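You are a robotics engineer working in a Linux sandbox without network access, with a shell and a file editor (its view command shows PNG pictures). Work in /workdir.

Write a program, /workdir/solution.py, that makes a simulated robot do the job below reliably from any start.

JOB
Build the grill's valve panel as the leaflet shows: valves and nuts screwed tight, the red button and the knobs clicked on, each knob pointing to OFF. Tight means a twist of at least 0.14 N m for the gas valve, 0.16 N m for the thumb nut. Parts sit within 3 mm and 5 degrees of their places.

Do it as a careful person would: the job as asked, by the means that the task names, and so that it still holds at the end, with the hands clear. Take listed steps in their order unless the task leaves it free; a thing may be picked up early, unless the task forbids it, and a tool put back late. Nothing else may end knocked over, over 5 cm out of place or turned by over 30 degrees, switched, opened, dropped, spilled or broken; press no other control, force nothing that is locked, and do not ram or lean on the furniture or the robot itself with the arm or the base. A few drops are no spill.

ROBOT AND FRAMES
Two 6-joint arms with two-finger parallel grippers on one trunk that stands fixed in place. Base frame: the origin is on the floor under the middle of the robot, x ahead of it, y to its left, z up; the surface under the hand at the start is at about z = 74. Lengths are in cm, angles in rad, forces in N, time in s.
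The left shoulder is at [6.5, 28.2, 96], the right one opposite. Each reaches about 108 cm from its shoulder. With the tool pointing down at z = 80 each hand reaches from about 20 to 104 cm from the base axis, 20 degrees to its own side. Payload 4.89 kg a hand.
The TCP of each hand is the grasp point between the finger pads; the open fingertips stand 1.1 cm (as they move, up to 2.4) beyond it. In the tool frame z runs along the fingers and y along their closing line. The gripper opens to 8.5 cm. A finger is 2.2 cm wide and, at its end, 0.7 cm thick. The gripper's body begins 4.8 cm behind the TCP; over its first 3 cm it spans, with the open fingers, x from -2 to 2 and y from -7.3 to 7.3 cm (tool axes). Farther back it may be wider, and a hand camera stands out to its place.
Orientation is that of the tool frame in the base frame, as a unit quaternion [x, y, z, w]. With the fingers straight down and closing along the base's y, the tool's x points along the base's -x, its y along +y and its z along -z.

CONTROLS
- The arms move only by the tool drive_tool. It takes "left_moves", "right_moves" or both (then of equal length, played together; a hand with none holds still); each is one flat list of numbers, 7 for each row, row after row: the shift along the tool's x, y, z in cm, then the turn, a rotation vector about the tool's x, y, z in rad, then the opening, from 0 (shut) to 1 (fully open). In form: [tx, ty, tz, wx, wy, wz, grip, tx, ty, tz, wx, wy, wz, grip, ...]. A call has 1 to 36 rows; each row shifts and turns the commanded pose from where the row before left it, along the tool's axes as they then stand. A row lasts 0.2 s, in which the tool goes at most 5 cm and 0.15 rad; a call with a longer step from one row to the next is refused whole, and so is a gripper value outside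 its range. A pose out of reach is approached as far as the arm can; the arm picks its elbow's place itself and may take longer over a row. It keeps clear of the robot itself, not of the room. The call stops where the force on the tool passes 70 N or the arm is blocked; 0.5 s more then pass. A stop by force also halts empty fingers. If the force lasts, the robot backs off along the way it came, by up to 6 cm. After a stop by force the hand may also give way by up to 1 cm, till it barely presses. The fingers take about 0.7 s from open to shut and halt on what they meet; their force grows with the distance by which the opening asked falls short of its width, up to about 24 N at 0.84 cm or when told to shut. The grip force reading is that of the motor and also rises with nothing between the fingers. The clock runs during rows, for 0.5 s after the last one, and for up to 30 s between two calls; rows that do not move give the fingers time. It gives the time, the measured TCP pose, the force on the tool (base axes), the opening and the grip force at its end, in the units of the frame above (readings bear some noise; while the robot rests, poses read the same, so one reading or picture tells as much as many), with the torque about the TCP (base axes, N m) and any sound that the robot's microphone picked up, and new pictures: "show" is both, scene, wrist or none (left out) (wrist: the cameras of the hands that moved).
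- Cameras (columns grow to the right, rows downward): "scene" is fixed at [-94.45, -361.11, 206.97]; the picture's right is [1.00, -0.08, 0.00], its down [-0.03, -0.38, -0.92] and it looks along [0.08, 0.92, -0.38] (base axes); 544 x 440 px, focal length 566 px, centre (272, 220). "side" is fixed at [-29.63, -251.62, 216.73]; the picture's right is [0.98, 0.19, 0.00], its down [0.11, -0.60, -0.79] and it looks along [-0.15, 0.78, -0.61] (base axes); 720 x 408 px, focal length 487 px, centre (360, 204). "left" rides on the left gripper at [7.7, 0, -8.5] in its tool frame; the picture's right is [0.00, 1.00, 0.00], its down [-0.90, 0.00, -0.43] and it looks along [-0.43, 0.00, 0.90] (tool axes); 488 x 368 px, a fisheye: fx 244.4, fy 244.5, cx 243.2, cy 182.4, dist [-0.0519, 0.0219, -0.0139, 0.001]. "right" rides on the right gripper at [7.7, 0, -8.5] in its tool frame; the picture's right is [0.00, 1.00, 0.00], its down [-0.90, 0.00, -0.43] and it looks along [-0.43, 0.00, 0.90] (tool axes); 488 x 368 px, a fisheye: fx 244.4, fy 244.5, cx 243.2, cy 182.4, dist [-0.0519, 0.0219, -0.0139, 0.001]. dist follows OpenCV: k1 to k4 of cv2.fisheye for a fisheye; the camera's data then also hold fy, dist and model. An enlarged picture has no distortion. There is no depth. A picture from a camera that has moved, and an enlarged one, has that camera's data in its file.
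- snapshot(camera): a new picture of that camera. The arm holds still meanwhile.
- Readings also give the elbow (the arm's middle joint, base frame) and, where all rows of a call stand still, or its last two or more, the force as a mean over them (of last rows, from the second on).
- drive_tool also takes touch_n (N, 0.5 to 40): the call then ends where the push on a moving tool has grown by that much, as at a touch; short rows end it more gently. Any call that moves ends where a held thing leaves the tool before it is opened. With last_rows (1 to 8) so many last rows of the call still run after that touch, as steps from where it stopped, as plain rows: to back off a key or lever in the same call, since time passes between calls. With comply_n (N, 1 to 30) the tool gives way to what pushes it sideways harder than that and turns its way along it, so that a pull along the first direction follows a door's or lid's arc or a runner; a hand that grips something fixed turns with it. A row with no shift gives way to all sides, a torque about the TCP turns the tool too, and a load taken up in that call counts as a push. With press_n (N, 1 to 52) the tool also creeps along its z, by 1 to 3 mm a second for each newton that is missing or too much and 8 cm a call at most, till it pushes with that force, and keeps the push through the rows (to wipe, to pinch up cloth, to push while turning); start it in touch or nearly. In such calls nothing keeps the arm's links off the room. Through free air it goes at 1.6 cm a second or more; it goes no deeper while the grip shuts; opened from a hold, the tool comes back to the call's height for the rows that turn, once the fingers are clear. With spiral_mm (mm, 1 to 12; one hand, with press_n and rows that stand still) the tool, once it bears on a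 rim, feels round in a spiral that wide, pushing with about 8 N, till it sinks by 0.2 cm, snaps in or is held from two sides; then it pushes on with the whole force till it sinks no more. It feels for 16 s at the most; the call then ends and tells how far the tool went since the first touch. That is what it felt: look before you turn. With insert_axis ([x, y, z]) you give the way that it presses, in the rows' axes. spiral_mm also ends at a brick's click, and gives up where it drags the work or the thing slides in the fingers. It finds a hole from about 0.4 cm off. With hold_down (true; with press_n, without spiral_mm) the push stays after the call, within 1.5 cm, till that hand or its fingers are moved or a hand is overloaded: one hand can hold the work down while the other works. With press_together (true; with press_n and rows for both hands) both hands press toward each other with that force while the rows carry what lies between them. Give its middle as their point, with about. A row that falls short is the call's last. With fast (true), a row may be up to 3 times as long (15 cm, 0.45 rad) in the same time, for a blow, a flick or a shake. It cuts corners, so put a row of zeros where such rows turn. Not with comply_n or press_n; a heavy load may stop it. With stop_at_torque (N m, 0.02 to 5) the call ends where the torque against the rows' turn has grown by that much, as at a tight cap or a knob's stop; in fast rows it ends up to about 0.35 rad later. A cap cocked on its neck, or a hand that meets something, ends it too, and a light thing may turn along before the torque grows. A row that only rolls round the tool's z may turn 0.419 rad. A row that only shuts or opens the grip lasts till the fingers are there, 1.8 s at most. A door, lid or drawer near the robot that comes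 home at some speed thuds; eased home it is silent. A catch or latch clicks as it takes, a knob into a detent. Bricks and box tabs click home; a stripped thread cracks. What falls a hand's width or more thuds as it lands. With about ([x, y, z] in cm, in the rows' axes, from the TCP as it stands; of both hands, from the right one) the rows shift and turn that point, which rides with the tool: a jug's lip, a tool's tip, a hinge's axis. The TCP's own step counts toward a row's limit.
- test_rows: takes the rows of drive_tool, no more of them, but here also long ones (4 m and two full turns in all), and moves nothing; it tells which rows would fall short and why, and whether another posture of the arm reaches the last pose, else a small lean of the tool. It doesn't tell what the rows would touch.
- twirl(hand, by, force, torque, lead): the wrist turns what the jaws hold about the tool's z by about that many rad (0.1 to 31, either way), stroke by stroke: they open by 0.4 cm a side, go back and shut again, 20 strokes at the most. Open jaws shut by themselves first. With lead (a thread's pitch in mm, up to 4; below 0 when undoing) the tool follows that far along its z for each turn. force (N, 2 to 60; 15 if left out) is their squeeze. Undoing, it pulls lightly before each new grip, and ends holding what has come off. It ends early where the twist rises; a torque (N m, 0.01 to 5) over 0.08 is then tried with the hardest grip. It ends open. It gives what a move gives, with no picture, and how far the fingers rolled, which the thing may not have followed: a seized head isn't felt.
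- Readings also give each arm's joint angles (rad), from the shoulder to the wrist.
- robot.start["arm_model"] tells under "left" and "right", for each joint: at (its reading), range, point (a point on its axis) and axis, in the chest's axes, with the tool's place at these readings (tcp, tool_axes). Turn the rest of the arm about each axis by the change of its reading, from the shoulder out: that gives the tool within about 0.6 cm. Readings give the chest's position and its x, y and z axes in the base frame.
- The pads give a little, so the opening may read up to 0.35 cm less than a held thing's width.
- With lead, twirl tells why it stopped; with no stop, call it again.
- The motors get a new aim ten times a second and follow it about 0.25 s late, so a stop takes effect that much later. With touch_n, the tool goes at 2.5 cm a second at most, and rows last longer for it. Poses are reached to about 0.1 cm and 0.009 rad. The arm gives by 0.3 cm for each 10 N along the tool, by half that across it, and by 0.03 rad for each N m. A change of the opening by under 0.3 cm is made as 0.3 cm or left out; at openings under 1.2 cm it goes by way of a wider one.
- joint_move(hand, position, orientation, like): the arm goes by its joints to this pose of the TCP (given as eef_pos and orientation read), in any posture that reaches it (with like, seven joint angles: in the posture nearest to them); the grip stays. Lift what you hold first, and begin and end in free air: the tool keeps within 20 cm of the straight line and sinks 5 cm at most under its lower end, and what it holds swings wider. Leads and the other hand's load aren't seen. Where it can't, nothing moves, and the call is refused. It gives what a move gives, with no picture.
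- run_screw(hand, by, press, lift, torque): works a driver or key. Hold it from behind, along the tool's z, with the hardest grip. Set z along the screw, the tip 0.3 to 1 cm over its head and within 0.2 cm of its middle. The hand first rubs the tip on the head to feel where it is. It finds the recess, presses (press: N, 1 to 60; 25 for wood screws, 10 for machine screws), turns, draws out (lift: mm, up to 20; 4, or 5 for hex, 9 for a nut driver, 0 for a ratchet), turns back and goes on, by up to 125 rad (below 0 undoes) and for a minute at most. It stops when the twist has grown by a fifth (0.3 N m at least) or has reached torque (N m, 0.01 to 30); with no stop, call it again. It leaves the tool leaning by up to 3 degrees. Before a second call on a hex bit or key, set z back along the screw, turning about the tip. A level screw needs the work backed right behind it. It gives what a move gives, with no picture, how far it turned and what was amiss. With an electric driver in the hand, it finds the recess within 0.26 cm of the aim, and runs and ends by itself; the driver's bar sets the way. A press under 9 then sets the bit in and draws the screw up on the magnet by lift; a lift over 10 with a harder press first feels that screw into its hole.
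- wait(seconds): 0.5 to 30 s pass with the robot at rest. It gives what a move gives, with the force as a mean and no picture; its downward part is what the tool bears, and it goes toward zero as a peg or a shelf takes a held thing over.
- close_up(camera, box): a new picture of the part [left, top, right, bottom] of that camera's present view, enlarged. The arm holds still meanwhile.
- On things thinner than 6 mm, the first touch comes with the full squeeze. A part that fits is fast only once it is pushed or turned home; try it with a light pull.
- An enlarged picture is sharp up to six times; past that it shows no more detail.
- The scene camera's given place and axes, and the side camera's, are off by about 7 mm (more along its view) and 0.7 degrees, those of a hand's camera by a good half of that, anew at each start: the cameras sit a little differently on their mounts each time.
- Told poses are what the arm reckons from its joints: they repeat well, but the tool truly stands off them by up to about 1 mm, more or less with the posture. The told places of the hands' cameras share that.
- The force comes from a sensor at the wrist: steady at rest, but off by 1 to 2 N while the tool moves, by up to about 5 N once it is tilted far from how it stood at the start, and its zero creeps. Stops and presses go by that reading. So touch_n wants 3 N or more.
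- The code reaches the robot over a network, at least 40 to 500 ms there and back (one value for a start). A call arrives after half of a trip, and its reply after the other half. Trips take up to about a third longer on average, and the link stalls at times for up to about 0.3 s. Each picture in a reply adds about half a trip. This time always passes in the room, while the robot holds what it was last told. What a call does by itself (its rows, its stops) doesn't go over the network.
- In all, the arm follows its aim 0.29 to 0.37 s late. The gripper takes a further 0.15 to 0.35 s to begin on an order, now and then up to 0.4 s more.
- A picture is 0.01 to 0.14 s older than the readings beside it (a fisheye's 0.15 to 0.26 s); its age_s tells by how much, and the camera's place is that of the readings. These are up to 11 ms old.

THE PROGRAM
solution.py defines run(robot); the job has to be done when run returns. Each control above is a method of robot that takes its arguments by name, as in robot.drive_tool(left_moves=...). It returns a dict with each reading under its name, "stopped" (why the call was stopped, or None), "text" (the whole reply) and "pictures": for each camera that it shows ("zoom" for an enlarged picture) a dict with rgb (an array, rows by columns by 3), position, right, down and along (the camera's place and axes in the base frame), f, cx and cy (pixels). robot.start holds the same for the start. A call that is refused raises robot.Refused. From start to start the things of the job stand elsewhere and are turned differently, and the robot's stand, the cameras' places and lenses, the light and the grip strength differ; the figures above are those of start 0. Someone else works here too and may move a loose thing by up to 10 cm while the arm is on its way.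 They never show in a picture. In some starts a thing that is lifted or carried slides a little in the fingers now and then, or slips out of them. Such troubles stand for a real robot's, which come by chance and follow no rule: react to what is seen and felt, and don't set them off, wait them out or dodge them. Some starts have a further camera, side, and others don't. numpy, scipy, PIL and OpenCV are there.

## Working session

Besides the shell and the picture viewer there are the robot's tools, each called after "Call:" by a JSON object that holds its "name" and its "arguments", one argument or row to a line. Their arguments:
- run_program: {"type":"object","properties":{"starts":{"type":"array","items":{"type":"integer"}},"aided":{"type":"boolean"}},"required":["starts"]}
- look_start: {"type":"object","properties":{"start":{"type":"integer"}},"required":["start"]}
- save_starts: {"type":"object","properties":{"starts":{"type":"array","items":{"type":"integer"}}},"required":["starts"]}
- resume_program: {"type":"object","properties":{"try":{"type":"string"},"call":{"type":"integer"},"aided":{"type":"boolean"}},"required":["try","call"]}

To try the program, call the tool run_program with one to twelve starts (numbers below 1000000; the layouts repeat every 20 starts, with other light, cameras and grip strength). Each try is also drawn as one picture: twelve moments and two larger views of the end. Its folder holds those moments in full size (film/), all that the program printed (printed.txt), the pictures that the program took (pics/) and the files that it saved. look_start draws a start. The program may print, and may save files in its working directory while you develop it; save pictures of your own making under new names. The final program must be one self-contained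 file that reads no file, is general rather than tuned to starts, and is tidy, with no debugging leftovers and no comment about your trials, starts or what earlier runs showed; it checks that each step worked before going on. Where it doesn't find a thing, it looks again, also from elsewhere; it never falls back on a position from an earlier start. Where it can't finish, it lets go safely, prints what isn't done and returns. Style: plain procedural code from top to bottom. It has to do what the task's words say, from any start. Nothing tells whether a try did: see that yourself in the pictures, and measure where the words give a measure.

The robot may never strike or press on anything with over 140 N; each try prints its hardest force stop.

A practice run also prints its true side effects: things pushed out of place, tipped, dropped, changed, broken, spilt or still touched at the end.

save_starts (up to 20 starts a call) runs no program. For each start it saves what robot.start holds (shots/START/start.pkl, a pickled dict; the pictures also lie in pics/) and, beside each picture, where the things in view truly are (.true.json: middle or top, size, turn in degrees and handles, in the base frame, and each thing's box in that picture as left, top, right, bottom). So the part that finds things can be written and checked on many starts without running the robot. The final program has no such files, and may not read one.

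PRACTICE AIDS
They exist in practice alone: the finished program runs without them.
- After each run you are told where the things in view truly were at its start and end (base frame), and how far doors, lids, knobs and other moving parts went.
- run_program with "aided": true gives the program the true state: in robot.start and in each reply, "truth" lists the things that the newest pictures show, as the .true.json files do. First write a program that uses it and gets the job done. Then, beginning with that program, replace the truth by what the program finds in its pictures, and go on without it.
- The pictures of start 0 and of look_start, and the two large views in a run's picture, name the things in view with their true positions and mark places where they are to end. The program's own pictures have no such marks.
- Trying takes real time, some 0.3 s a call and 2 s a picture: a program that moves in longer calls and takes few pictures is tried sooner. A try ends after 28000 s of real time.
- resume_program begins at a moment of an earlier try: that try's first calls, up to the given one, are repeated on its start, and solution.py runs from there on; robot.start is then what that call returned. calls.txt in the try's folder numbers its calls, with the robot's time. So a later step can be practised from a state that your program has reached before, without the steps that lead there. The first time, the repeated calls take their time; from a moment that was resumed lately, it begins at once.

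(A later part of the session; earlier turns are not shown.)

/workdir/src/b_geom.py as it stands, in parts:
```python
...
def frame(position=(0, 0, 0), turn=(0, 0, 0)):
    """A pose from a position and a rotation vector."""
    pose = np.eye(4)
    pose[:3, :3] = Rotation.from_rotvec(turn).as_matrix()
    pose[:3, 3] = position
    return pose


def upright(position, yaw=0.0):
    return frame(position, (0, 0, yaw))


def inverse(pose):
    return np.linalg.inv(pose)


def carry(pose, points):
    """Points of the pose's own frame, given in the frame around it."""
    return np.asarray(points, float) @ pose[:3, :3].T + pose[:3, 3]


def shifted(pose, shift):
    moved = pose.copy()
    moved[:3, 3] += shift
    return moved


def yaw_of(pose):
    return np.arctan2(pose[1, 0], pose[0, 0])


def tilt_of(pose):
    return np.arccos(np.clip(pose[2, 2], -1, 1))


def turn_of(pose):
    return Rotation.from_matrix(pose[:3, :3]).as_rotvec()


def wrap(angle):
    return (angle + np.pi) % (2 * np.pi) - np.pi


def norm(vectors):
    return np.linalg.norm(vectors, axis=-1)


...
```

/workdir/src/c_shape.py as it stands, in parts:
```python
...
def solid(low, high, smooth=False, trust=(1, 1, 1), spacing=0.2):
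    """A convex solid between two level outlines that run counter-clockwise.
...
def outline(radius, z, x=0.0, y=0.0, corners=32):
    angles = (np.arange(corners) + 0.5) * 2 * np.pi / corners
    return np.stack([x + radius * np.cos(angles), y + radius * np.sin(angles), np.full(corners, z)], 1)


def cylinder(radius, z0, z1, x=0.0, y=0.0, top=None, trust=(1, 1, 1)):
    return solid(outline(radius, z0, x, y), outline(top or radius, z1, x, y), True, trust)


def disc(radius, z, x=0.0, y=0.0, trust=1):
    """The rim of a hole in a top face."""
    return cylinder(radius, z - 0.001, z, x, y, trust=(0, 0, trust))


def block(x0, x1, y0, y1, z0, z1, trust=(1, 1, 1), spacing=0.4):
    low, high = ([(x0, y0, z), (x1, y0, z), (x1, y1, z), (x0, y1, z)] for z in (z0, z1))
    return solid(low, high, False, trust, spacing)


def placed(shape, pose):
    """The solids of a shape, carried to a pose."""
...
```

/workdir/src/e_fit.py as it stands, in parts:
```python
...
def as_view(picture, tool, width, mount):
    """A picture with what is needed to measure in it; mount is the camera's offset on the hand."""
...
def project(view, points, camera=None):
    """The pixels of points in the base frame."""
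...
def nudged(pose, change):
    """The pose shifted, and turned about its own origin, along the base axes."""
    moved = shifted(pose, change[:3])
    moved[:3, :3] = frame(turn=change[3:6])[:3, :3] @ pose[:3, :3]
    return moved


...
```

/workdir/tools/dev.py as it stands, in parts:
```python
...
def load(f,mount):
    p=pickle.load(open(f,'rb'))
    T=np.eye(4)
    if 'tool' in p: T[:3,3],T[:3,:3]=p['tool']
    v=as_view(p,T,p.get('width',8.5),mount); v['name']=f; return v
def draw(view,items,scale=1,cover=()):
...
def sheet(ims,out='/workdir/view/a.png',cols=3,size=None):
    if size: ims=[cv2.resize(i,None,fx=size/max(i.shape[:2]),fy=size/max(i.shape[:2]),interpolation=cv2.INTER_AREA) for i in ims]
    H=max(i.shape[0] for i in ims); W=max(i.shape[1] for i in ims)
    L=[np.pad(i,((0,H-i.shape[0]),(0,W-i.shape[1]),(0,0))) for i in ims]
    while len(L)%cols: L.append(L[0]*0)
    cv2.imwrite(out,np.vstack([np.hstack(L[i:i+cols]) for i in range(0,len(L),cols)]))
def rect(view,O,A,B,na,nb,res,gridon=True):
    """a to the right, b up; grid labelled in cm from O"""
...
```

```bash
cd /workdir; cat > src/d_parts.py <<'E'
# ---------------------------------------------------------------------------
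# The parts and the hand. A part's origin is the middle of its underside.
# ---------------------------------------------------------------------------

FAINT_EDGE = 0.12
TABLE = 74.0

# Along the manifold, and along the plate, whose OFF marks lie toward +y.
STUDS, IGNITER, POSTS = (-8.8, -2.4, 4.0), 9.4, (-13.6, 13.6)
# Heights above the manifold's feet.
BAR_TOP, SEAT_TOP, STUD_TOP, POST_TOP, SCREW_TOP, PIN_TOP = 3.7, 4.5, 5.8, 7.7, 8.9, 9.3

ALONG_Y = frame(turn=(-np.pi / 2, 0, 0))
MANIFOLD = [
    block(-14.5, 14.5, -1.8, 1.8, 0.7, BAR_TOP, trust=(0, 0, 0.15)),
    *[block(x - 1.4, x + 1.4, -5.2, 5.2, 0.1, 0.7, trust=(0, 0, 0.1)) for x in (-11.5, 11.5)],
    *placed([cylinder(0.5, 1.8, 4.6, trust=(0, 0.3, 0.3))], shifted(ALONG_Y, (-5.6, 0, 2.2))),
    *[cylinder(1.15, BAR_TOP, SEAT_TOP, x) for x in STUDS],
    *[cylinder(0.48, SEAT_TOP, 5.55, x, trust=(0.3, 1, 0)) for x in STUDS],
    *[cylinder(0.4, 5.55, STUD_TOP, x, trust=(0.3, 1, 1)) for x in STUDS],
    *[cylinder(0.65, BAR_TOP, POST_TOP, x) for x in POSTS],
    *[cylinder(0.29, POST_TOP, SCREW_TOP - 0.05, x, trust=(0.3, 1, 0.3)) for x in POSTS],
    cylinder(0.7, BAR_TOP, 8.1, IGNITER, trust=(1, 1, 0)),
    cylinder(0.7, 8.1, 8.3, IGNITER, top=0.5, trust=(0, 0.5, 0.3)),
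    cylinder(0.3, 8.3, 9.1, IGNITER, trust=(0.5, 1, 0)),
    cylinder(0.3, 9.1, PIN_TOP, IGNITER, top=0.16, trust=(0, 0.5, 0.5))]
PLATE = [
    block(-15.3, 15.3, -2.9, 2.9, 0, 1.7, trust=(0, 0, 1)),
    *[disc(0.825, 1.7, x) for x in (*STUDS, IGNITER)],
    *[disc(0.375, 1.7, x) for x in POSTS]]
WASHER = [cylinder(1.13, 0, 0.38), disc(0.62, 0.4, trust=0.5)]
VALVE = [
    solid(outline(1.5, 0, corners=6), outline(1.5, 2.0, corners=6), spacing=0.15),
    solid(outline(1.5, 2.0, corners=6), outline(1.27, 2.2, corners=6), trust=(0, 1, 1), spacing=0.15),
    cylinder(0.7, 2.2, 3.2, trust=(0.5, 1, 0)),
    cylinder(0.7, 3.2, 3.4, top=0.55, trust=(0, 1, 0.5)),
    cylinder(0.25, 3.4, 4.6, trust=(0.3, 1, 0)),
    cylinder(0.25, 4.6, 4.8, top=0.13, trust=(0, 1, 0.3))]
NUT = [cylinder(0.75, 0, 0.4, trust=(0.5, 0.5, 0)), cylinder(1.19, 0.4, 1.37), disc(0.33, 1.38)]
KNOB = [
    cylinder(1.7, 0, 0.4),
    cylinder(1.47, 0.4, 2.25, trust=(0.3, 0.5, 1)),
    block(-0.165, 0.165, 0.1, 1.3, 2.39, 2.4, trust=(0, 0, 1), spacing=0.08)]
BUTTON = [cylinder(0.93, 0, 1.55)]


def finger_tip(width):
    """How far the fingertips stand beyond the TCP at this opening."""
    return np.interp(width, (1.8, 3.0, 4.2, 5.8, 6.8, 8.5), (2.44, 2.39, 2.23, 1.96, 1.71, 1.1))


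def finger_shape(width):
    """What hides things from the hand's camera, with a margin, in the tool frame."""
    tip, side, unseen = finger_tip(width), width / 2, (0, 0, 0)
    finger = [block(-1.2, 1.2, side - 0.08, side + 1.0, tip - 4, tip + 0.08, unseen),
              block(-1.6, 1.6, side + 0.3, side + 2.5, tip - 6, tip - 1.8, unseen)]
    return [*finger, *placed(finger, upright((0, 0, 0), np.pi)), block(-2.1, 2.1, -7.3, 7.3, -9, tip - 4.2, unseen)]


E
cat > src/g_arm.py <<'E'
# ---------------------------------------------------------------------------
# Moving the arms
# ---------------------------------------------------------------------------

DOWN = np.diag([-1.0, 1.0, -1.0, 1.0])
FULL_WIDTH = 8.5


def pointing_down(position, yaw=0.0):
    """The tool's pose with the fingers down; at yaw 0 the camera is on the robot's side."""
    return upright(position, yaw) @ DOWN


def note(arm, reply):
    """Keep the arm's readings from a reply."""
    side = arm["side"]
    arm["tool"] = frame(reply[side + "_eef_pos"], Rotation.from_quat(reply[side + "_orientation"]).as_rotvec())
    arm["joints"] = np.array(reply[side + "_joint angles"])
    arm["width"] = reply[side + "_grip_width"]
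    arm["force"] = np.array(reply[side + "_force"])
    arm["torque"] = np.array(reply[side + "_torque"])
    return reply


def new_arm(robot, side):
    arm = {"robot": robot, "side": side, "model": robot.start["arm_model"][side],
           "chest": np.array(robot.start["chest position"]), "mount": np.zeros(6), "opening": FULL_WIDTH}
    note(arm, robot.start)
    arm["aim"] = arm["tool"]
    return arm


def linkage(arm, joints):
    """The tool's pose, and a point and the axis of each joint, at these joint angles."""
    model, carried, points, axes = arm["model"], frame(arm["chest"]), [], []
    for point, axis, turn in zip(np.array(model["point"]), np.array(model["axis"]), joints - model["at"]):
        points.append(carry(carried, point))
        axes.append(carried[:3, :3] @ axis)
        step = np.eye(4)
        step[:3, :3] = cv2.Rodrigues(axis * turn)[0]
        step[:3, 3] = point - step[:3, :3] @ point
        carried = carried @ step
    tool = frame(model["tcp"])
    tool[:3, :3] = np.transpose(model["tool_axes"])
    return carried @ tool, np.array(points), np.array(axes)


def joints_for(arm, goal):
    """Joint angles for a tool pose, in the posture that the arm began in; None if out of range."""
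    joints = np.array(arm["model"]["at"])
    tool, points, axes = linkage(arm, joints)
    bearings = [np.arctan2(*(pose[1::-1, 3] - points[0, 1::-1])) for pose in (tool, goal)]
    joints[0] += axes[0, 2] * (bearings[1] - bearings[0])
    joints[6] += turn_of(inverse(linkage(arm, joints)[0]) @ goal)[2] * np.sign(axes[6] @ tool[:3, 2])
    for _ in range(25):
        tool, points, axes = linkage(arm, joints)
        miss = np.concatenate([(goal - tool)[:3, 3] / 40, turn_of(goal @ inverse(tool))])
        if norm(miss) < 1e-4:
            joints[6] = wrap(joints[6])
            low, high = np.transpose(arm["model"]["range"])
            spare = np.array([0.1, 0.1, -1, 0.25, 0.1, 0.1, 0.08])
            return joints if np.all((joints > low + spare) & (joints < high - spare)) else None
        rates = np.vstack([np.cross(axes, tool[:3, 3] - points).T / 40, axes.T])
        step = np.linalg.solve(rates.T @ rates + 1e-4 * np.eye(7), rates.T @ miss)
        joints += step * min(1, 0.5 / np.abs(step).max())
    return None


def drive(arm, poses, **options):
    """Play a list of tool poses as rows, at the arm's present opening; gives the last reply."""
    for first in range(0, len(poses), 36):
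        rows, last = [], arm["aim"]
        for pose in poses[first:first + 36]:
            step = inverse(last) @ pose
            rows += [*step[:3, 3], *turn_of(step), arm["opening"] / FULL_WIDTH]
            last = pose
        reply = note(arm, arm["robot"].drive_tool(**{arm["side"] + "_moves": [float(x) for x in rows]}, **options))
        lag = np.concatenate([(arm["tool"] - last)[:3, 3], turn_of(arm["tool"] @ inverse(last))])
        if reply["stopped"] or "press_n" in options or norm(lag[:3]) > 0.2 or norm(lag[3:]) > 0.012:
            arm["aim"] = arm["tool"]
        else:
            arm["aim"] = nudged(last, 0.25 * lag)
        if reply["stopped"]:
            break
    return reply


def line(arm, start, goal, pace):
    """Poses along a straight line, pace cm apart at most; the wrist turns the way that its joints allow."""
    ends = [joints_for(arm, pose) for pose in (start, goal)]
    turn = turn_of(goal @ inverse(start))
    by_joints = norm(turn) > 0.3 and ends[0] is not None and ends[1] is not None
    sweep = np.sum(np.abs(ends[1] - ends[0])[[0, 5, 6]]) + norm(turn) if by_joints else norm(turn)
    fine = []
    for share in np.linspace(0, 1, 4 + int(norm((goal - start)[:3, 3]) / pace * 4 + sweep / 0.03))[1:-1]:
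        if by_joints:
            pose = linkage(arm, ends[0] + share * (ends[1] - ends[0]))[0]
        else:
            pose = frame(turn=share * turn) @ start
        pose[:3, 3] = (start + share * (goal - start))[:3, 3]
        fine.append(pose)
    fine, poses = [*fine, goal], [start]
    for pose, following in zip(fine, fine[1:]):
        step = inverse(poses[-1]) @ following
        if norm(step[:3, 3]) > pace or norm(turn_of(step)) > 0.14:
            poses.append(pose)
    return [*poses[1:], goal]


def move(arm, *goals, pace=4.0, rest=1, **options):
    """Go through the goals in straight lines and rest some rows at the last."""
    poses = [arm["aim"]]
    for goal in goals:
        poses += line(arm, poses[-1], goal, pace)
    return drive(arm, poses[1:] + poses[-1:] * rest, **options)


def set_fingers(arm, width):
    arm["opening"] = min(width, FULL_WIDTH)
    return drive(arm, [arm["aim"]] * 3)


def settle(arm, goal):
    """Trim the tool's place till it reads within a few tenths of a millimetre of the goal."""
    for _ in range(4):
        miss = np.concatenate([(goal - arm["tool"])[:3, 3], turn_of(goal @ inverse(arm["tool"]))])
        if norm(miss[:2]) < 0.035 and abs(miss[2]) < 0.08 and norm(miss[3:]) < 0.005:
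            return
        drive(arm, [nudged(arm["aim"], 0.8 * miss)])


def snapshot(arm):
    picture = arm["robot"].snapshot(camera=arm["side"])["pictures"][arm["side"]]
    arm["lens"] = as_view(picture, arm["tool"], arm["width"], arm["mount"])
    arm["camera"] = inverse(arm["tool"]) @ arm["lens"]["told"]
    return arm["lens"]


def close_up(arm, points, margin=0.8):
    """An enlarged picture that holds the points, with a margin in cm."""
    lens, camera = arm["lens"], arm["tool"] @ arm["camera"] @ frame(arm["mount"][:3], arm["mount"][3:])
    pixels = project(lens, points, camera)
    middle = (pixels.min(0) + pixels.max(0)) / 2
    half = max(40, np.ptp(pixels, axis=0).max() / 2 + margin * lens["f"] / norm(points - camera[:3, 3]).min())
    size = np.array(lens["rgb"].shape[1::-1])
    middle = np.clip(middle, 20, size - 20)
    box = np.concatenate([np.maximum(middle - half, 0), np.minimum(middle + half, size)])
    picture = arm["robot"].close_up(camera=arm["side"], box=[int(x) for x in box])["pictures"]["zoom"]
    return as_view(picture, arm["tool"], arm["width"], arm["mount"])


def corners_of(shape, pose):
    return carry(pose, np.vstack([part["corners"] for part in shape]))


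E
cat > tools/debug.py <<'E'

# ---- development only ----
import pickle
np.set_printoptions(precision=3,suppress=True,linewidth=170)
DBG={'n':0}
def keep(view,name):
    DBG['n']+=1
    d={k:(v.copy() if k=='mount' else v) for k,v in view.items() if k not in('tone',)}
    pickle.dump(d,open('%s.pkl'%name,'wb')); cv2.imwrite('%s.png'%name,view['rgb'][...,::-1]); return view
def ps(T): return '%s yaw %.2f tilt %.2f'%(T[:3,3],np.degrees(yaw_of(T)),np.degrees(tilt_of(T)))
def say(tag,arm,r):
    s=arm['side']
    extra=[l for l in r['text'].split('\n') if not l.startswith(('t:','left_','right_','chest','left joints','right joints','truth'))]
    print(tag,'t',r['t'],ps(arm['tool']@DOWN),'F',arm['force'],'T',arm['torque'],'w',arm['width'],'gf',r[s+'_grip_force'],extra)
def side_view(robot,name,X,size=25):
    p=robot.start['pictures']['side']; c=np.array(X)-p['position']; d=c@p['along']
    u=p['cx']+p['f']*(c@p['right'])/d; v=p['cy']+p['f']*(c@p['down'])/d; s=p['f']*size/2/d
    r=robot.close_up(camera='side',box=[int(u-s),int(v-s),int(u+s),int(v+s)]); cv2.imwrite(name+'.png',r['pictures']['zoom']['rgb'][::-1,::-1,::-1])
E
cat > tools/mk.sh <<'E'
#!/bin/bash
cat /workdir/src/*.py /workdir/tools/debug.py - > /workdir/solution.py
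E
cat >> tools/dev.py <<'E'
def lv(f,mount=None):
    v=pickle.load(open(f,'rb')); v['name']=f
    v['tone']=cv2.GaussianBlur(np.sqrt(v["rgb"].astype(np.float32) + 8), (0, 0), 0.9)
    if mount is not None: v['mount']=mount
    return v
E
tools/mk.sh <<'E'
def run(robot):
    L,R=new_arm(robot,'left'),new_arm(robot,'right')
    move(R,pointing_down([38,-52,102]))
    snapshot(L)
    P=upright([39.2,-5.2,74],np.radians(-86.6)); M=upright([52.8,-5.6,74],np.radians(99))
    V=[]
    move(L,pointing_down([42,-5,100]))
    for k,(yaw,tilt) in enumerate([(0,0),(-1.5,0),(1.5,0),(0,-0.5)]):
        T=upright([39.2,-5.2,75.7],yaw)@frame(turn=(0,tilt,0))@frame([0,0,12])@DOWN
        move(L,T,rest=2)
        for i,x in enumerate((-10,0,10)): V.append(keep(close_up(L,carry(P,[[x-5,-3,1.7],[x+5,3,1.7]])),'cal%d%d'%(k,i)))
    P,q=fit(V,PLATE,P,[1,1,1,0,0,.1],0.6,mount_freedom=[.4,.4,.4,.01,.01,.01])
    print('plate',ps(P),q,'mount',list(np.round(L['mount'],5)))
    move(L,pointing_down([52,-5,95]),rest=2)
    V=[keep(close_up(L,carry(M,[[x-5,-2,3],[x+5,2,9]])),'man%d'%i) for i,x in enumerate((-10,0,10))]
    M,q=fit(V,MANIFOLD,M,[1,1,1,0,0,.1],0.3); print('man',ps(M),q)
    for n,w in enumerate([[48.2,15.2,76],[54,16,76],[59.7,16.7,76]]):
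        W=upright(w)
        L['opening']=4.2
        move(L,pointing_down([w[0],w[1],88]),pointing_down([w[0],w[1],82]),rest=2)
        v=keep(close_up(L,corners_of(WASHER,W)),'w%d_a'%n)
        W,q=fit([v],WASHER,W,[1,1,.05,0,0,0],0.3); print('washer',ps(W),q)
        say('down',L,move(L,pointing_down(W[:3,3]+[0,0,2.42-0.25]),pace=1))
        say('shut',L,set_fingers(L,[0,1.8,1.5][n]))
        H=inverse(L['tool'])@W
        keep(close_up(L,corners_of(WASHER,W)),'w%d_b'%n)
        say('lift',L,move(L,shifted(L['aim'],[0,0,10]),pace=2))
        S=M@frame([STUDS[n],0,SEAT_TOP])
        yaw=yaw_of(M)-np.pi/2
        move(L,pointing_down(S[:3,3]+[0,0,11],yaw),pointing_down(S[:3,3]+[0,0,2.2+3.5],yaw),rest=2)
        v=keep(close_up(L,np.vstack([corners_of(WASHER,L['tool']@H),S[:3,3]])),'w%d_c'%n)
        W2,q=fit([v],WASHER,L['tool']@H,[.3,.3,.1,.1,.1,0],0.2); print('held',ps(inverse(L['tool']@H)@W2),q)
        M2,q=fit([v],MANIFOLD,M,[.3,.3,.05,0,0,0.002],0.2,cover=placed(WASHER,W2)); print('man',ps(M2),q)
        H=inverse(L['tool'])@W2
        S=M2@frame([STUDS[n],0,SEAT_TOP])
        G=shifted(L['tool'],S[:3,3]-W2[:3,3])
        move(L,shifted(G,[0,0,1.6])); settle(L,shifted(G,[0,0,1.6]))
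        say('place',L,move(L,shifted(G,[0,0,-0.3]),pace=0.15,touch_n=3)); print('goal',G[:3,3])
        keep(close_up(L,corners_of(WASHER,S)),'w%d_d'%n)
        say('open',L,set_fingers(L,3.4))
        move(L,shifted(L['aim'],[0,0,3]),rest=2)
        keep(close_up(L,corners_of(WASHER,S)),'w%d_e'%n)
        move(L,shifted(L['aim'],[0,0,7]))
E
```

```text
(no output)
```

Call:
{"name": "run_program", "arguments": {
  "starts": [0]
}}

```text
start 0: the program ran to its end; ended at 136 s after 75 calls; force stops 0; side effects: none; picture: runs/006_start0/film.png
truly, at the start (base frame, cm): gas manifold middle [52.8, -5.6, 78.7], turned 99.0 degrees; sealing washer middle [48.2, 15.2, 76.2], turned -82.0 degrees; sealing washer middle [54.0, 16.0, 76.2], turned -82.0 degrees; sealing washer middle [59.7, 16.7, 76.2], turned -82.0 degrees; fascia plate middle [39.2, -5.2, 74.8], turned -87.0 degrees; gas valve middle [49.5, 25.0, 75.3], turned 99.0 degrees; gas valve middle [45.6, 32.5, 75.3], turned 3.0 degrees; gas valve middle [37.4, 20.7, 75.3], turned 151.0 degrees; thumb nut middle [62.5, -25.5, 74.7], turned 86.0 degrees; thumb nut middle [31.8, -6.3, 74.7], turned -76.0 degrees; control knob middle [57.3, -28.1, 75.2], turned -22.0 degrees; control knob middle [49.8, -27.2, 75.2], turned -180.0 degrees; control knob middle [39.4, -27.0, 75.2], turned 1.0 degrees; spark button middle [70.3, -37.0, 74.9], turned -9.0 degrees; leaflet middle [79.2, -5.2, 87.3], turned -85.0 degrees; peg board middle [54.0, 16.0, 75.3], turned -82.0 degrees
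truly, at the end (base frame, cm): gas manifold middle [52.8, -5.6, 78.7], turned 99.0 degrees; sealing washer middle [54.1, -14.4, 78.8], turned -73.0 degrees; sealing washer middle [53.1, -8.0, 78.8], turned -73.0 degrees; sealing washer middle [52.2, -1.7, 78.8], turned -72.0 degrees; fascia plate middle [39.2, -5.2, 74.8], turned -87.0 degrees; gas valve middle [49.5, 25.0, 75.3], turned 99.0 degrees; gas valve middle [45.6, 32.5, 75.3], turned 3.0 degrees; gas valve middle [37.4, 20.7, 75.3], turned 151.0 degrees; thumb nut middle [62.5, -25.5, 74.7], turned 86.0 degrees; thumb nut middle [31.8, -6.3, 74.7], turned -76.0 degrees; control knob middle [57.3, -28.1, 75.2], turned -22.0 degrees; control knob middle [49.8, -27.2, 75.2], turned -180.0 degrees; control knob middle [39.4, -27.0, 75.2], turned 1.0 degrees; spark button middle [70.3, -37.0, 74.9], turned -9.0 degrees; peg board middle [54.0, 16.0, 75.3], turned -82.0 degrees; leaflet middle [79.2, -5.2, 87.3], turned -85.0 degrees
 88.15] yaw 0.11 tilt 0.00 F [ 0.   0.1 -0.9] T [0.   0.01 0.  ] w 2.28 gf 23.7 []
held [ 0.058  0.029 -0.065] yaw 0.00 tilt 0.19 0.7665001101735328
man [52.656 -5.546 73.942] yaw 98.69 tilt 0.00 0.7723145152448089
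place t 60.6 [ 53.93 -14.36  80.85] yaw 8.49 tilt 0.00 F [ 0.8 -0.2  0. ] T [0.02 0.11 0.02] w 2.28 gf 23.7 ["stopped in row 13 (left hand): the force on the tool changed by as much as was asked; the commanded pose now lies on the row's line, as far along as the tool got"]
goal [ 53.945 -14.348  80.684]
open t 63.6 [ 53.94 -14.36  80.86] yaw 8.49 tilt 0.00 F [ 0.8 -0.3 -0.6] T [0.05 0.12 0.02] w 3.36 gf 0.0 []
washer [53.81  16.059 76.009] yaw 0.00 tilt 0.00 0.7954715707335283
down t 74.9 [53.82 16.04 78.15] yaw -0.23 tilt 0.23 F [ 0.2 -0.6 -0.3] T [0.1  0.03 0.01] w 4.16 gf 0.0 []
shut t 77.2 [53.81 16.04 78.15] yaw -0.23 tilt 0.23 F [ 0.1 -0.5  0. ] T [0.08 0.01 0.01] w 2.28 gf 17.8 []
lift t 80.5 [53.81 16.04 88.19] yaw -0.23 tilt 0.23 F [ 0.1 -0.9 -0.9] T [ 0.13  0.01 -0.01] w 2.28 gf 18.1 []
held [ 0.075  0.083 -0.068] yaw 0.00 tilt 0.93 0.7544540060669083
man [52.698 -5.518 73.934] yaw 98.69 tilt 0.00 0.7166735631474381
place t 95.3 [53.   -8.04 80.88] yaw 8.95 tilt 0.23 F [ 0.7  0.4 -0.5] T [0.   0.11 0.03] w 2.28 gf 18.4 ["stopped in row 13 (left hand): the force on the tool changed by as much as was asked; the commanded pose now lies on the row's line, as far along as the tool got"]
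goal [53.005 -8.021 80.643]
open t 98.2 [53.02 -8.05 80.88] yaw 8.95 tilt 0.23 F [ 0.6  0.2 -1. ] T [-0.02  0.06  0.02] w 3.4 gf 0.1 []
washer [59.555 16.839 76.013] yaw 0.00 tilt 0.00 0.8062427416011639
down t 108.9 [59.5  16.83 78.19] yaw 0.11 tilt 0.26 F [ 0.2  0.1 -0.5] T [0.   0.03 0.02] w 4.21 gf 0.1 []
shut t 111.8 [59.5  16.83 78.2 ] yaw 0.11 tilt 0.26 F [ 0.   0.  -0.4] T [0.01 0.01 0.01] w 2.28 gf 18.2 []
lift t 115.1 [59.53 16.83 88.18] yaw 0.11 tilt 0.26 F [ 0.1  0.6 -1.2] T [-0.08  0.01 -0.01] w 2.28 gf 19.0 []
held [ 0.06   0.127 -0.077] yaw -0.01 tilt 1.11 0.7677871685866491
man [52.685 -5.532 73.938] yaw 98.69 tilt 0.00 0.749302186718744
place t 128.1 [52.   -1.69 80.89] yaw 8.95 tilt 0.00 F [-0.1  0.3 -0.6] T [-0.01 -0.02  0.02] w 2.28 gf 18.6 ["stopped in row 13 (left hand): the force on the tool changed by as much as was asked; the commanded pose now lies on the row's line, as far along as the tool got"]
goal [51.978 -1.727 80.702]
open t 131.1 [52.   -1.69 80.89] yaw 8.95 tilt 0.00 F [ 0.1  0.2 -0.9] T [-0.02  0.02  0.02] w 3.4 gf 0.0 []
```

```bash
cd /workdir; d=runs/006_start0; head -8 $d/printed.txt | cut -c1-200; cat > /tmp/t.py <<'E'
exec(open('/workdir/tools/dev.py').read())
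d='runs/006_start0/'
M=upright([52.685,-5.53,73.94],np.radians(98.69))
ims=[draw(lv(d+'man%d.pkl'%i),[(MANIFOLD,M)]) for i in range(3)]
ims+=[cv2.imread(d+'w%s.png'%n)[::-1,::-1] for n in ('0_a','0_b','0_c','0_d','0_e')]
sheet(ims,cols=4,size=400)
E
python3 /tmp/t.py
```

```text
plate [39.125 -5.098 73.844] yaw -86.57 tilt 0.00 0.7983037621592198 mount [np.float64(-0.25293), np.float64(-0.1124), np.float64(-0.1421), np.float64(0.00883), np.float64(-0.00328), np.float64(0.0001
man [52.707 -5.515 73.935] yaw 98.69 tilt 0.00 0.7549619738939836
washer [48.027 15.298 76.013] yaw 0.00 tilt 0.00 0.7961944971057567
down t 45.6 [48.03 15.23 78.19] yaw 0.11 tilt 0.00 F [ 0.5  0.2 -0.5] T [-0.01  0.07  0.04] w 4.21 gf 0.1 []
shut t 47.9 [48.03 15.23 78.19] yaw 0.11 tilt 0.00 F [ 0.7  0.3 -0.3] T [-0.03  0.11  0.03] w 2.28 gf 24.0 []
lift t 51.2 [48.02 15.28 88.15] yaw 0.11 tilt 0.00 F [ 0.   0.1 -0.9] T [0.   0.01 0.  ] w 2.28 gf 23.7 []
held [ 0.058  0.029 -0.065] yaw 0.00 tilt 0.19 0.7665001101735328
man [52.656 -5.546 73.942] yaw 98.69 tilt 0.00 0.7723145152448089
```

View /workdir/view/a.png

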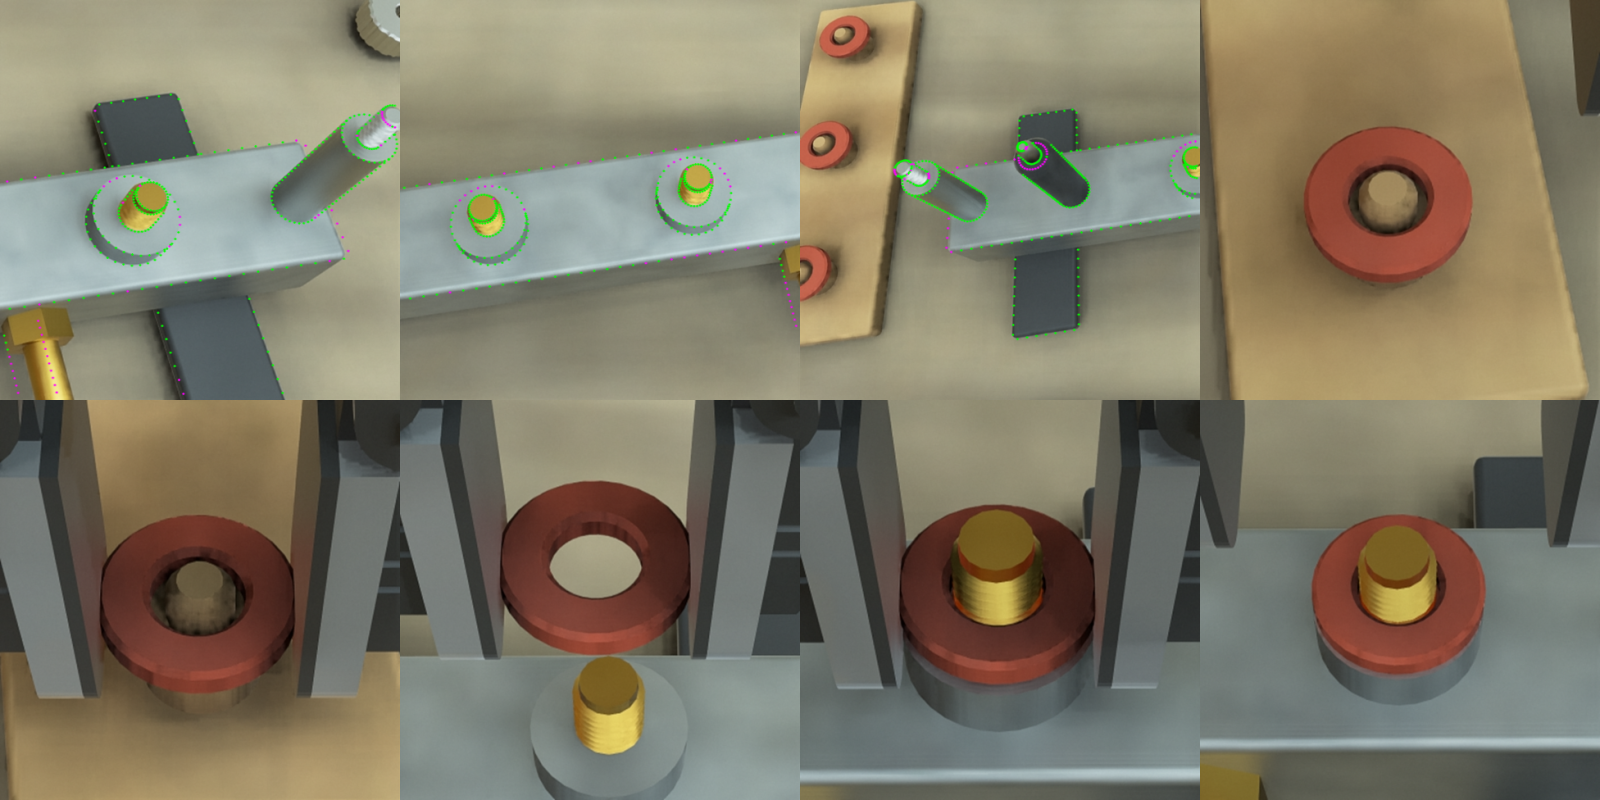

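```bash
cd /workdir; python3 - <<'E'
import pickle
s=pickle.load(open('shots/0/start.pkl','rb'))
open('tools/debug.py','a').write('''MODEL0=%r
SIDE0=%r
def resumed(robot,ml=None,mr=None):
    print(list(robot.start.keys())[-6:])
    robot.start.setdefault('arm_model',MODEL0)
    if 'left_eef_pos' not in robot.start: robot.start.update({k:v for k,v in robot.wait(seconds=0.5).items()})
    robot.start.setdefault('pictures',{}); robot.start['pictures'].setdefault('side',{k:np.array(v) for k,v in SIDE0.items()})
    L,R=new_arm(robot,'left'),new_arm(robot,'right')
    L['mount'][:]=ml if ml is not None else [-0.25293,-0.1124,-0.1421,0.00883,-0.00328,0.0001]
    R['mount'][:]=mr if mr is not None else [0.049,-0.107,-0.518,*np.radians([0.503,-0.075,-0.151])]
    for a in (L,R): a['opening']=min(8.5,a['width']); snapshot(a)
    return L,R
''' % (s['arm_model'],{k:(v.tolist() if hasattr(v,'tolist') else v) for k,v in s['pictures']['side'].items() if k!='rgb'}))
E
cat > /tmp/valve.py <<'E'
def lying(c,yaw):
    a=-np.array([np.cos(yaw),np.sin(yaw),0]); T=np.eye(4)
    T[:3,:3]=np.stack([[0,0,1],np.cross(a,[0,0,1]),a],1); T[:3,3]=np.array([c[0],c[1],TABLE+1.3])-2.4*a
    return T
def valve(robot,L,M,n,c,yaw):
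    V=lying(c,np.radians(yaw))
    L['opening']=5
    mid=carry(V,[0,0,2.4])
    move(L,shifted(L['aim'],[0,0,max(0,92-L['aim'][2,3])]),pointing_down(mid+[0,0,14]),pointing_down(mid+[0,0,8]),rest=2)
    v=keep(close_up(L,corners_of(VALVE,V)),'v%d_a'%n)
    V,q=fit([v],VALVE,V,[1,1,.05,0,0,.1],0.3); print('valve',V[:3,3],V[:3,2],q)
    th=np.radians(32)
    G=np.eye(4); z=np.array([-np.cos(th),0,-np.sin(th)]); x=np.array([-np.sin(th),0,np.cos(th)])
    G[:3,:3]=np.stack([x,np.cross(z,x),z],1); G[:3,3]=np.array([0,0,1.55])-z*(2.39-0.5)
    T=V@G; print(joints_for(L,T))
    move(L,shifted(T,[0,0,8]),rest=2)
    keep(close_up(L,corners_of(VALVE,V)),'v%d_b'%n)
    say('down',L,move(L,shifted(T,[0,0,2]),T,pace=1,touch_n=6))
    say('shut',L,set_fingers(L,0))
    H=inverse(L['tool'])@V
    side_view(robot,'v%d_s1'%n,mid+[0,0,6],40)
    say('lift',L,move(L,shifted(L['aim'],[0,0,10]),pace=2))
    U=upright([*mid[:2],TABLE],np.pi-0.2)
    T=U@inverse(H); print(joints_for(L,T))
    say('turn',L,move(L,shifted(T,[0,0,12]),shifted(T,[0,0,2]),rest=2))
    v=keep(close_up(L,corners_of(VALVE,L['tool']@H)),'v%d_c'%n)
    V2,q=fit([v],VALVE,L['tool']@H,[.3,.3,.3,.1,.1,.1],0.2); print('held',ps(inverse(L['tool']@H)@V2),q)
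    H=inverse(L['tool'])@V2; T=U@inverse(H)
    say('set',L,move(L,shifted(T,[0,0,0.6]),shifted(T,[0,0,-0.3]),pace=0.2,touch_n=3)); print(T[:3,3])
    side_view(robot,'v%d_s2'%n,mid+[-8,0,6],50)
    U=L['tool']@H
    set_fingers(L,4.6)
    move(L,shifted(L['aim'],[0,0,8]),pointing_down(U[:3,3]+[0,0,11],yaw_of(U)-np.pi+np.pi/6),rest=2)
    v=keep(close_up(L,corners_of(VALVE,U)),'v%d_d'%n)
    U,q=fit([v],VALVE,upright([*U[:2,3],TABLE],yaw_of(U)),[.5,.5,.05,0,0,.1],0.3); print('stands',ps(U),q)
    T=pointing_down(U[:3,3]+[0,0,0.5+2.41],yaw_of(U)-np.pi+np.pi/6)
    say('down',L,move(L,T,pace=1))
    say('shut',L,set_fingers(L,0))
    H=inverse(L['tool'])@U
    S=M@frame([STUDS[n],0,STUD_TOP]); yaw=yaw_of(M)-np.pi/2
    move(L,shifted(L['aim'],[0,0,13]),pointing_down(S[:3,3]+[0,0,10],yaw),pointing_down(S[:3,3]+[0,0,2.9+2.2],yaw),rest=2)
    v=keep(close_up(L,np.vstack([corners_of(VALVE,L['tool']@H),S[:3,3]-[0,0,2]])),'v%d_e'%n)
    V2,q=fit([v],VALVE,L['tool']@H,[.3,.3,.1,.1,.1,.1],0.2); print('held',ps(inverse(L['tool']@H)@V2),q)
    M2,q=fit([v],MANIFOLD,M,[.3,.3,.05,0,0,0.002],0.2,cover=placed(VALVE,V2)+placed(WASHER,M@frame([STUDS[n],0,SEAT_TOP]))); print('man',ps(M2),q)
    S=M2@frame([STUDS[n],0,STUD_TOP])
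    G=shifted(L['tool'],S[:3,3]-V2[:3,3]); print('goal',G[:3,3])
    move(L,shifted(G,[0,0,.3])); settle(L,shifted(G,[0,0,.3]))
    say('place',L,move(L,shifted(G,[0,0,-1]),pace=0.12,touch_n=4))
    keep(close_up(L,corners_of(VALVE,S)),'v%d_f'%n)
E
(cat /tmp/valve.py; cat <<'E'
def run(robot):
    L,R=resumed(robot)
    M=upright([52.685,-5.53,73.94],np.radians(98.69))
    valve(robot,L,M,1,[45.6,32.5],3)
    say('press',L,drive(L,[L['aim']]*5,press_n=8))
    r=note(L,robot.twirl(hand='left',by=6.3,force=15,torque=0.2,lead=1.5)); say('twirl',L,r)
    keep(close_up(L,corners_of(VALVE,M@frame([STUDS[1],0,5]))),'t1')
    r=note(L,robot.twirl(hand='left',by=25,force=15,torque=0.2,lead=1.5)); say('twirl',L,r)
    keep(close_up(L,corners_of(VALVE,M@frame([STUDS[1],0,5]))),'t2')
E
) | tools/mk.sh; tail -3 runs/006_start0/calls.txt
```

```text
73 132.8 s drive_tool
74 133.3 s close_up
75 135.4 s drive_tool
```

Call:
{"name": "resume_program", "arguments": {
  "try": "006_start0",
  "call": 75
}}

```text
start 0: the program crashed; ended at 168 s after 14 calls; force stops 0; side effects: vp valve1 is still touched; picture: runs/007_start0/film.png
truly, at the start (base frame, cm): gas manifold middle [52.8, -5.6, 78.7], turned 99.0 degrees; sealing washer middle [48.2, 15.2, 76.2], turned -82.0 degrees; sealing washer middle [54.0, 16.0, 76.2], turned -82.0 degrees; sealing washer middle [59.7, 16.7, 76.2], turned -82.0 degrees; fascia plate middle [39.2, -5.2, 74.8], turned -87.0 degrees; gas valve middle [49.5, 25.0, 75.3], turned 99.0 degrees; gas valve middle [45.6, 32.5, 75.3], turned 3.0 degrees; gas valve middle [37.4, 20.7, 75.3], turned 151.0 degrees; thumb nut middle [62.5, -25.5, 74.7], turned 86.0 degrees; thumb nut middle [31.8, -6.3, 74.7], turned -76.0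 degrees; control knob middle [57.3, -28.1, 75.2], turned -22.0 degrees; control knob middle [49.8, -27.2, 75.2], turned -180.0 degrees; control knob middle [39.4, -27.0, 75.2], turned 1.0 degrees; spark button middle [70.3, -37.0, 74.9], turned -9.0 degrees; leaflet middle [79.2, -5.2, 87.3], turned -85.0 degrees; peg board middle [54.0, 16.0, 75.3], turned -82.0 degrees
truly, at the end (base frame, cm): gas manifold middle [52.8, -5.6, 78.7], turned 99.0 degrees; sealing washer middle [54.1, -14.4, 78.8], turned -73.0 degrees; sealing washer middle [53.1, -8.0, 78.8], turned -73.0 degrees; sealing washer middle [52.2, -1.7, 78.8], turned -72.0 degrees; fascia plate middle [39.2, -5.2, 74.8], turned -87.0 degrees; gas valve middle [49.5, 25.0, 75.3], turned 99.0 degrees; gas valve middle [45.3, 31.8, 86.1], turned 104.0 degrees; gas valve middle [37.4, 20.7, 75.3], turned 151.0 degrees; thumb nut middle [62.5, -25.5, 74.7], turned 86.0 degrees; thumb nut middle [31.8, -6.3, 74.7], turned -76.0 degrees; control knob middle [57.3, -28.1, 75.2], turned -22.0 degrees; control knob middle [49.8, -27.2, 75.2], turned -180.0 degrees; control knob middle [39.4, -27.0, 75.2], turned 1.0 degrees; spark button middle [70.3, -37.0, 74.9], turned -9.0 degrees; peg board middle [54.0, 16.0, 75.3], turned -82.0 degrees; blueberry dish middle [41.0, 54.8, 76.6], turned -90.0 degrees
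['right_elbow', "left joints allow a turn about the tool's z of", 'chest position', 'chest axes', 'pictures', 'arm_model']
valve [47.934 32.738 75.172] [-0.999 -0.043  0.   ] 0.6939715655052475
None
down t 149.8 [45.31 32.61 76.83] yaw 2.67 tilt 32.05 F [ 0.5  0.  -1.2] T [ 0.01 -0.01 -0.01] w 4.99 gf 0.0 []
shut t 152.2 [45.33 32.61 76.85] yaw 2.67 tilt 32.05 F [ 0.1 -0.2 -0.5] T [-0.04 -0.09 -0.02] w 2.97 gf 23.7 []
lift t 155.5 [45.35 32.62 86.82] yaw 2.67 tilt 32.05 F [ 0.8 -0.4 -3.1] T [ 0.07 -0.06  0.02] w 2.97 gf 23.8 []
None
turn t 158.4 [44.9  32.65 87.35] yaw 54.58 tilt 34.97 F [-0.6 -0.2 -2.8] T [-0.02 -0.21  0.02] w 2.97 gf 24.1 ["left hand out of reach, approached as far as the arm can: row 9 (row 9: the arm would meet the robot's body; short by 0.1 cm and 0.087 rad)"]
held [-0.049  0.096 -0.29 ] yaw 0.08 tilt 0.63 0.6546801004550749
Traceback (most recent call last):
  File "solution.py", line 557, in run
    valve(robot,L,M,1,[45.6,32.5],3)
    ~~~~~^^^^^^^^^^^^^^^^^^^^^^^^^^^
  File "solution.py", line 533, in valve
    say('set',L,move(L,shifted(T,[0,0,0.6]),shifted(T,[0,0,-0.3]),pace=0.2,touch_n=3)); print(T[:3,3])
                ~~~~^^^^^^^^^^^^^^^^^^^^^^^^^^^^^^^^^^^^^^^^^^^^^^^^^^^^^^^^^^^^^^^^^
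  File "solution.py", line 434, in move
    return drive(arm, poses[1:] + poses[-1:] * rest, **options)
  File "solution.py", line 396, in drive
    reply = note(arm, arm["robot"].drive_tool(**{arm["side"] + "_moves": [float(x) for x in rows]}, **options))
                      ~~~~~~~~~~~~~~~~~~~~~~~^^^^^^^^^^^^^^^^^^^^^^^^^^^^^^^^^^^^^^^^^^^^^^^^^^^^^^^^^^^^^^^^^
Refused: row 1 steps farther than a row can; nothing moved
```

```bash
cd /workdir; cat > /tmp/t.py <<'E'
exec(open('/workdir/tools/dev.py').read())
ml=np.array([-0.25293,-0.1124,-0.1421,0.00883,-0.00328,0.0001]); mount=np.array([0.049,-0.107,-0.518,*np.radians([0.503,-0.075,-0.151])])
v=load('runs/004_start0/hand_z.pkl',ml)
a=rect(v,[45.02,-4.91,110.04],np.array([-1,0,0]),np.array([0,0,1]),600,640,24)
v=load('runs/004_start0/G30_s.pkl',mount); T=v['tool']
b=rect(v,carry(T,[1.1,0,-2]),T[:3,1],-T[:3,2],640,640,45)
sheet([a,b],cols=2)
E
python3 /tmp/t.py
```

```text
(no output)
```

View /workdir/view/a.png

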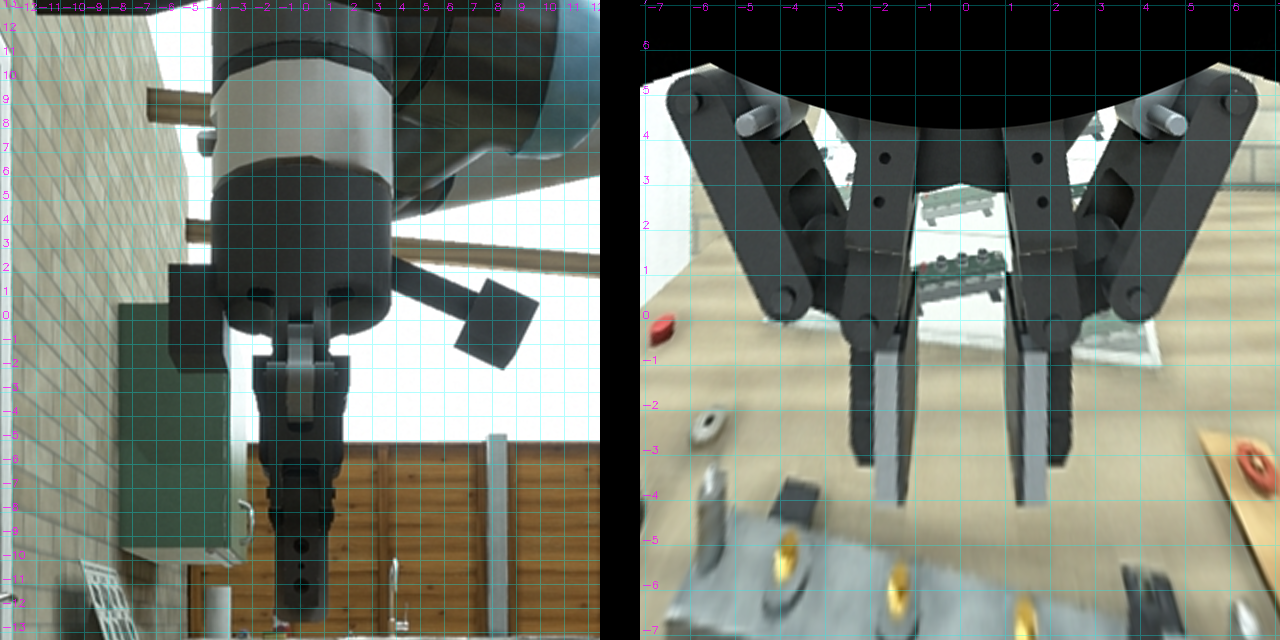

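```bash
cd /workdir; python3 - <<'E'
s=open('/tmp/valve.py').read()
s=s.replace("U=upright([*mid[:2],TABLE],np.pi-0.2)","U=upright([*mid[:2],TABLE],np.radians(uy))").replace("def valve(robot,L,M,n,c,yaw):","def valve(robot,L,M,n,c,yaw,uy):")
s=s.replace("yaw_of(U)-np.pi+np.pi/6","(yaw_of(U)+np.pi/6+np.pi/6)%(np.pi/3)-np.pi/6")
open('/tmp/valve.py','w').write(s)
E
cat > /tmp/t.py <<'E'
exec(open('/workdir/tools/dev.py').read())
class R: start=pickle.load(open('shots/0/start.pkl','rb'))
L=new_arm(R,'left')
th=np.radians(32)
G=np.eye(4); z=np.array([-np.cos(th),0,-np.sin(th)]); x=np.array([-np.sin(th),0,np.cos(th)])
G[:3,:3]=np.stack([x,np.cross(z,x),z],1); G[:3,3]=np.array([0,0,1.55])-z*(2.39-0.5)
for uy in range(-180,180,30):
    T=upright([45.6,32.5,74],np.radians(uy))@G; t=time.time(); j=joints_for(L,T)
    print(uy,j, None if j is None else linkage(L,j)[1][4:6].ravel(),round(time.time()-t,4))
E
python3 /tmp/t.py
(cat /tmp/valve.py; cat <<'E'
def run(robot):
    L,R=resumed(robot)
    M=upright([52.685,-5.53,73.94],np.radians(98.69))
    valve(robot,L,M,1,[45.6,32.5],3,0)
    say('press',L,drive(L,[L['aim']]*5,press_n=8))
    r=note(L,robot.twirl(hand='left',by=6.3,force=15,torque=0.2,lead=1.5)); say('twirl',L,r)
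    keep(close_up(L,corners_of(VALVE,M@frame([STUDS[1],0,5]))),'t1')
    r=note(L,robot.twirl(hand='left',by=25,force=15,torque=0.2,lead=1.5)); say('twirl',L,r)
    keep(close_up(L,corners_of(VALVE,M@frame([STUDS[1],0,5]))),'t2')
E
) | tools/mk.sh
```

```text
-180 None None 0.0044
-150 [ 0.308  1.059  0.     2.563  4.446  2.248 -2.615] [23.811 35.593 82.057 19.957 23.494 82.055] 0.0026
-120 [ 0.45   0.74   0.     2.412  3.269  2.579 -1.709] [31.122 29.083 88.215 25.595 17.651 88.215] 0.0019
-90 [ 0.406  0.62   0.     2.108  2.164  2.464 -0.889] [42.861 25.371 94.726 37.839 13.708 94.728] 0.0018
-60 [ 0.283  0.693  0.     1.823  1.659  2.198 -0.47 ] [53.924 27.352 96.94  50.38  15.159 96.942] 0.0016
-30 [ 0.12   0.756  0.     1.659  1.441  1.911 -0.223] [60.705 34.712 97.651 59.186 22.105 97.654] 0.0016
0 [-0.064  0.76   0.     1.642  1.391  1.625 -0.034] [61.632 44.835 97.856 62.435 32.163 97.859] 0.0017
30 [-0.257  0.702  0.     1.769  1.475  1.345  0.144] [56.288 54.469 97.773 59.507 42.186 97.776] 0.0018
60 [-0.451  0.598  0.     2.012  1.686  1.075  0.345] [45.708 60.467 97.362 51.243 49.038 97.365] 0.0016
90 [-0.637  0.489  0.     2.337  2.066  0.821  0.622] [32.228 60.535 96.275 39.776 50.324 96.277] 0.0019
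120 None None 0.0017
150 None None 0.0025
```

```bash
cd /workdir; ls runs src tools; tail -12 solution.py
```

```text
runs:
002_start0
003_start0
004_start0
005_start0
006_start0
007_start0

src:
a_head.py
b_geom.py
c_shape.py
d_parts.py
e_fit.py
g_arm.py

tools:
debug.py
dev.py
explib.py
layouts.py
mk.sh
mont.py
sift_cal.py
truth.py
    move(L,shifted(G,[0,0,.3])); settle(L,shifted(G,[0,0,.3]))
    say('place',L,move(L,shifted(G,[0,0,-1]),pace=0.12,touch_n=4))
    keep(close_up(L,corners_of(VALVE,S)),'v%d_f'%n)
def run(robot):
    L,R=resumed(robot)
    M=upright([52.685,-5.53,73.94],np.radians(98.69))
    valve(robot,L,M,1,[45.6,32.5],3,0)
    say('press',L,drive(L,[L['aim']]*5,press_n=8))
    r=note(L,robot.twirl(hand='left',by=6.3,force=15,torque=0.2,lead=1.5)); say('twirl',L,r)
    keep(close_up(L,corners_of(VALVE,M@frame([STUDS[1],0,5]))),'t1')
    r=note(L,robot.twirl(hand='left',by=25,force=15,torque=0.2,lead=1.5)); say('twirl',L,r)
    keep(close_up(L,corners_of(VALVE,M@frame([STUDS[1],0,5]))),'t2')
```

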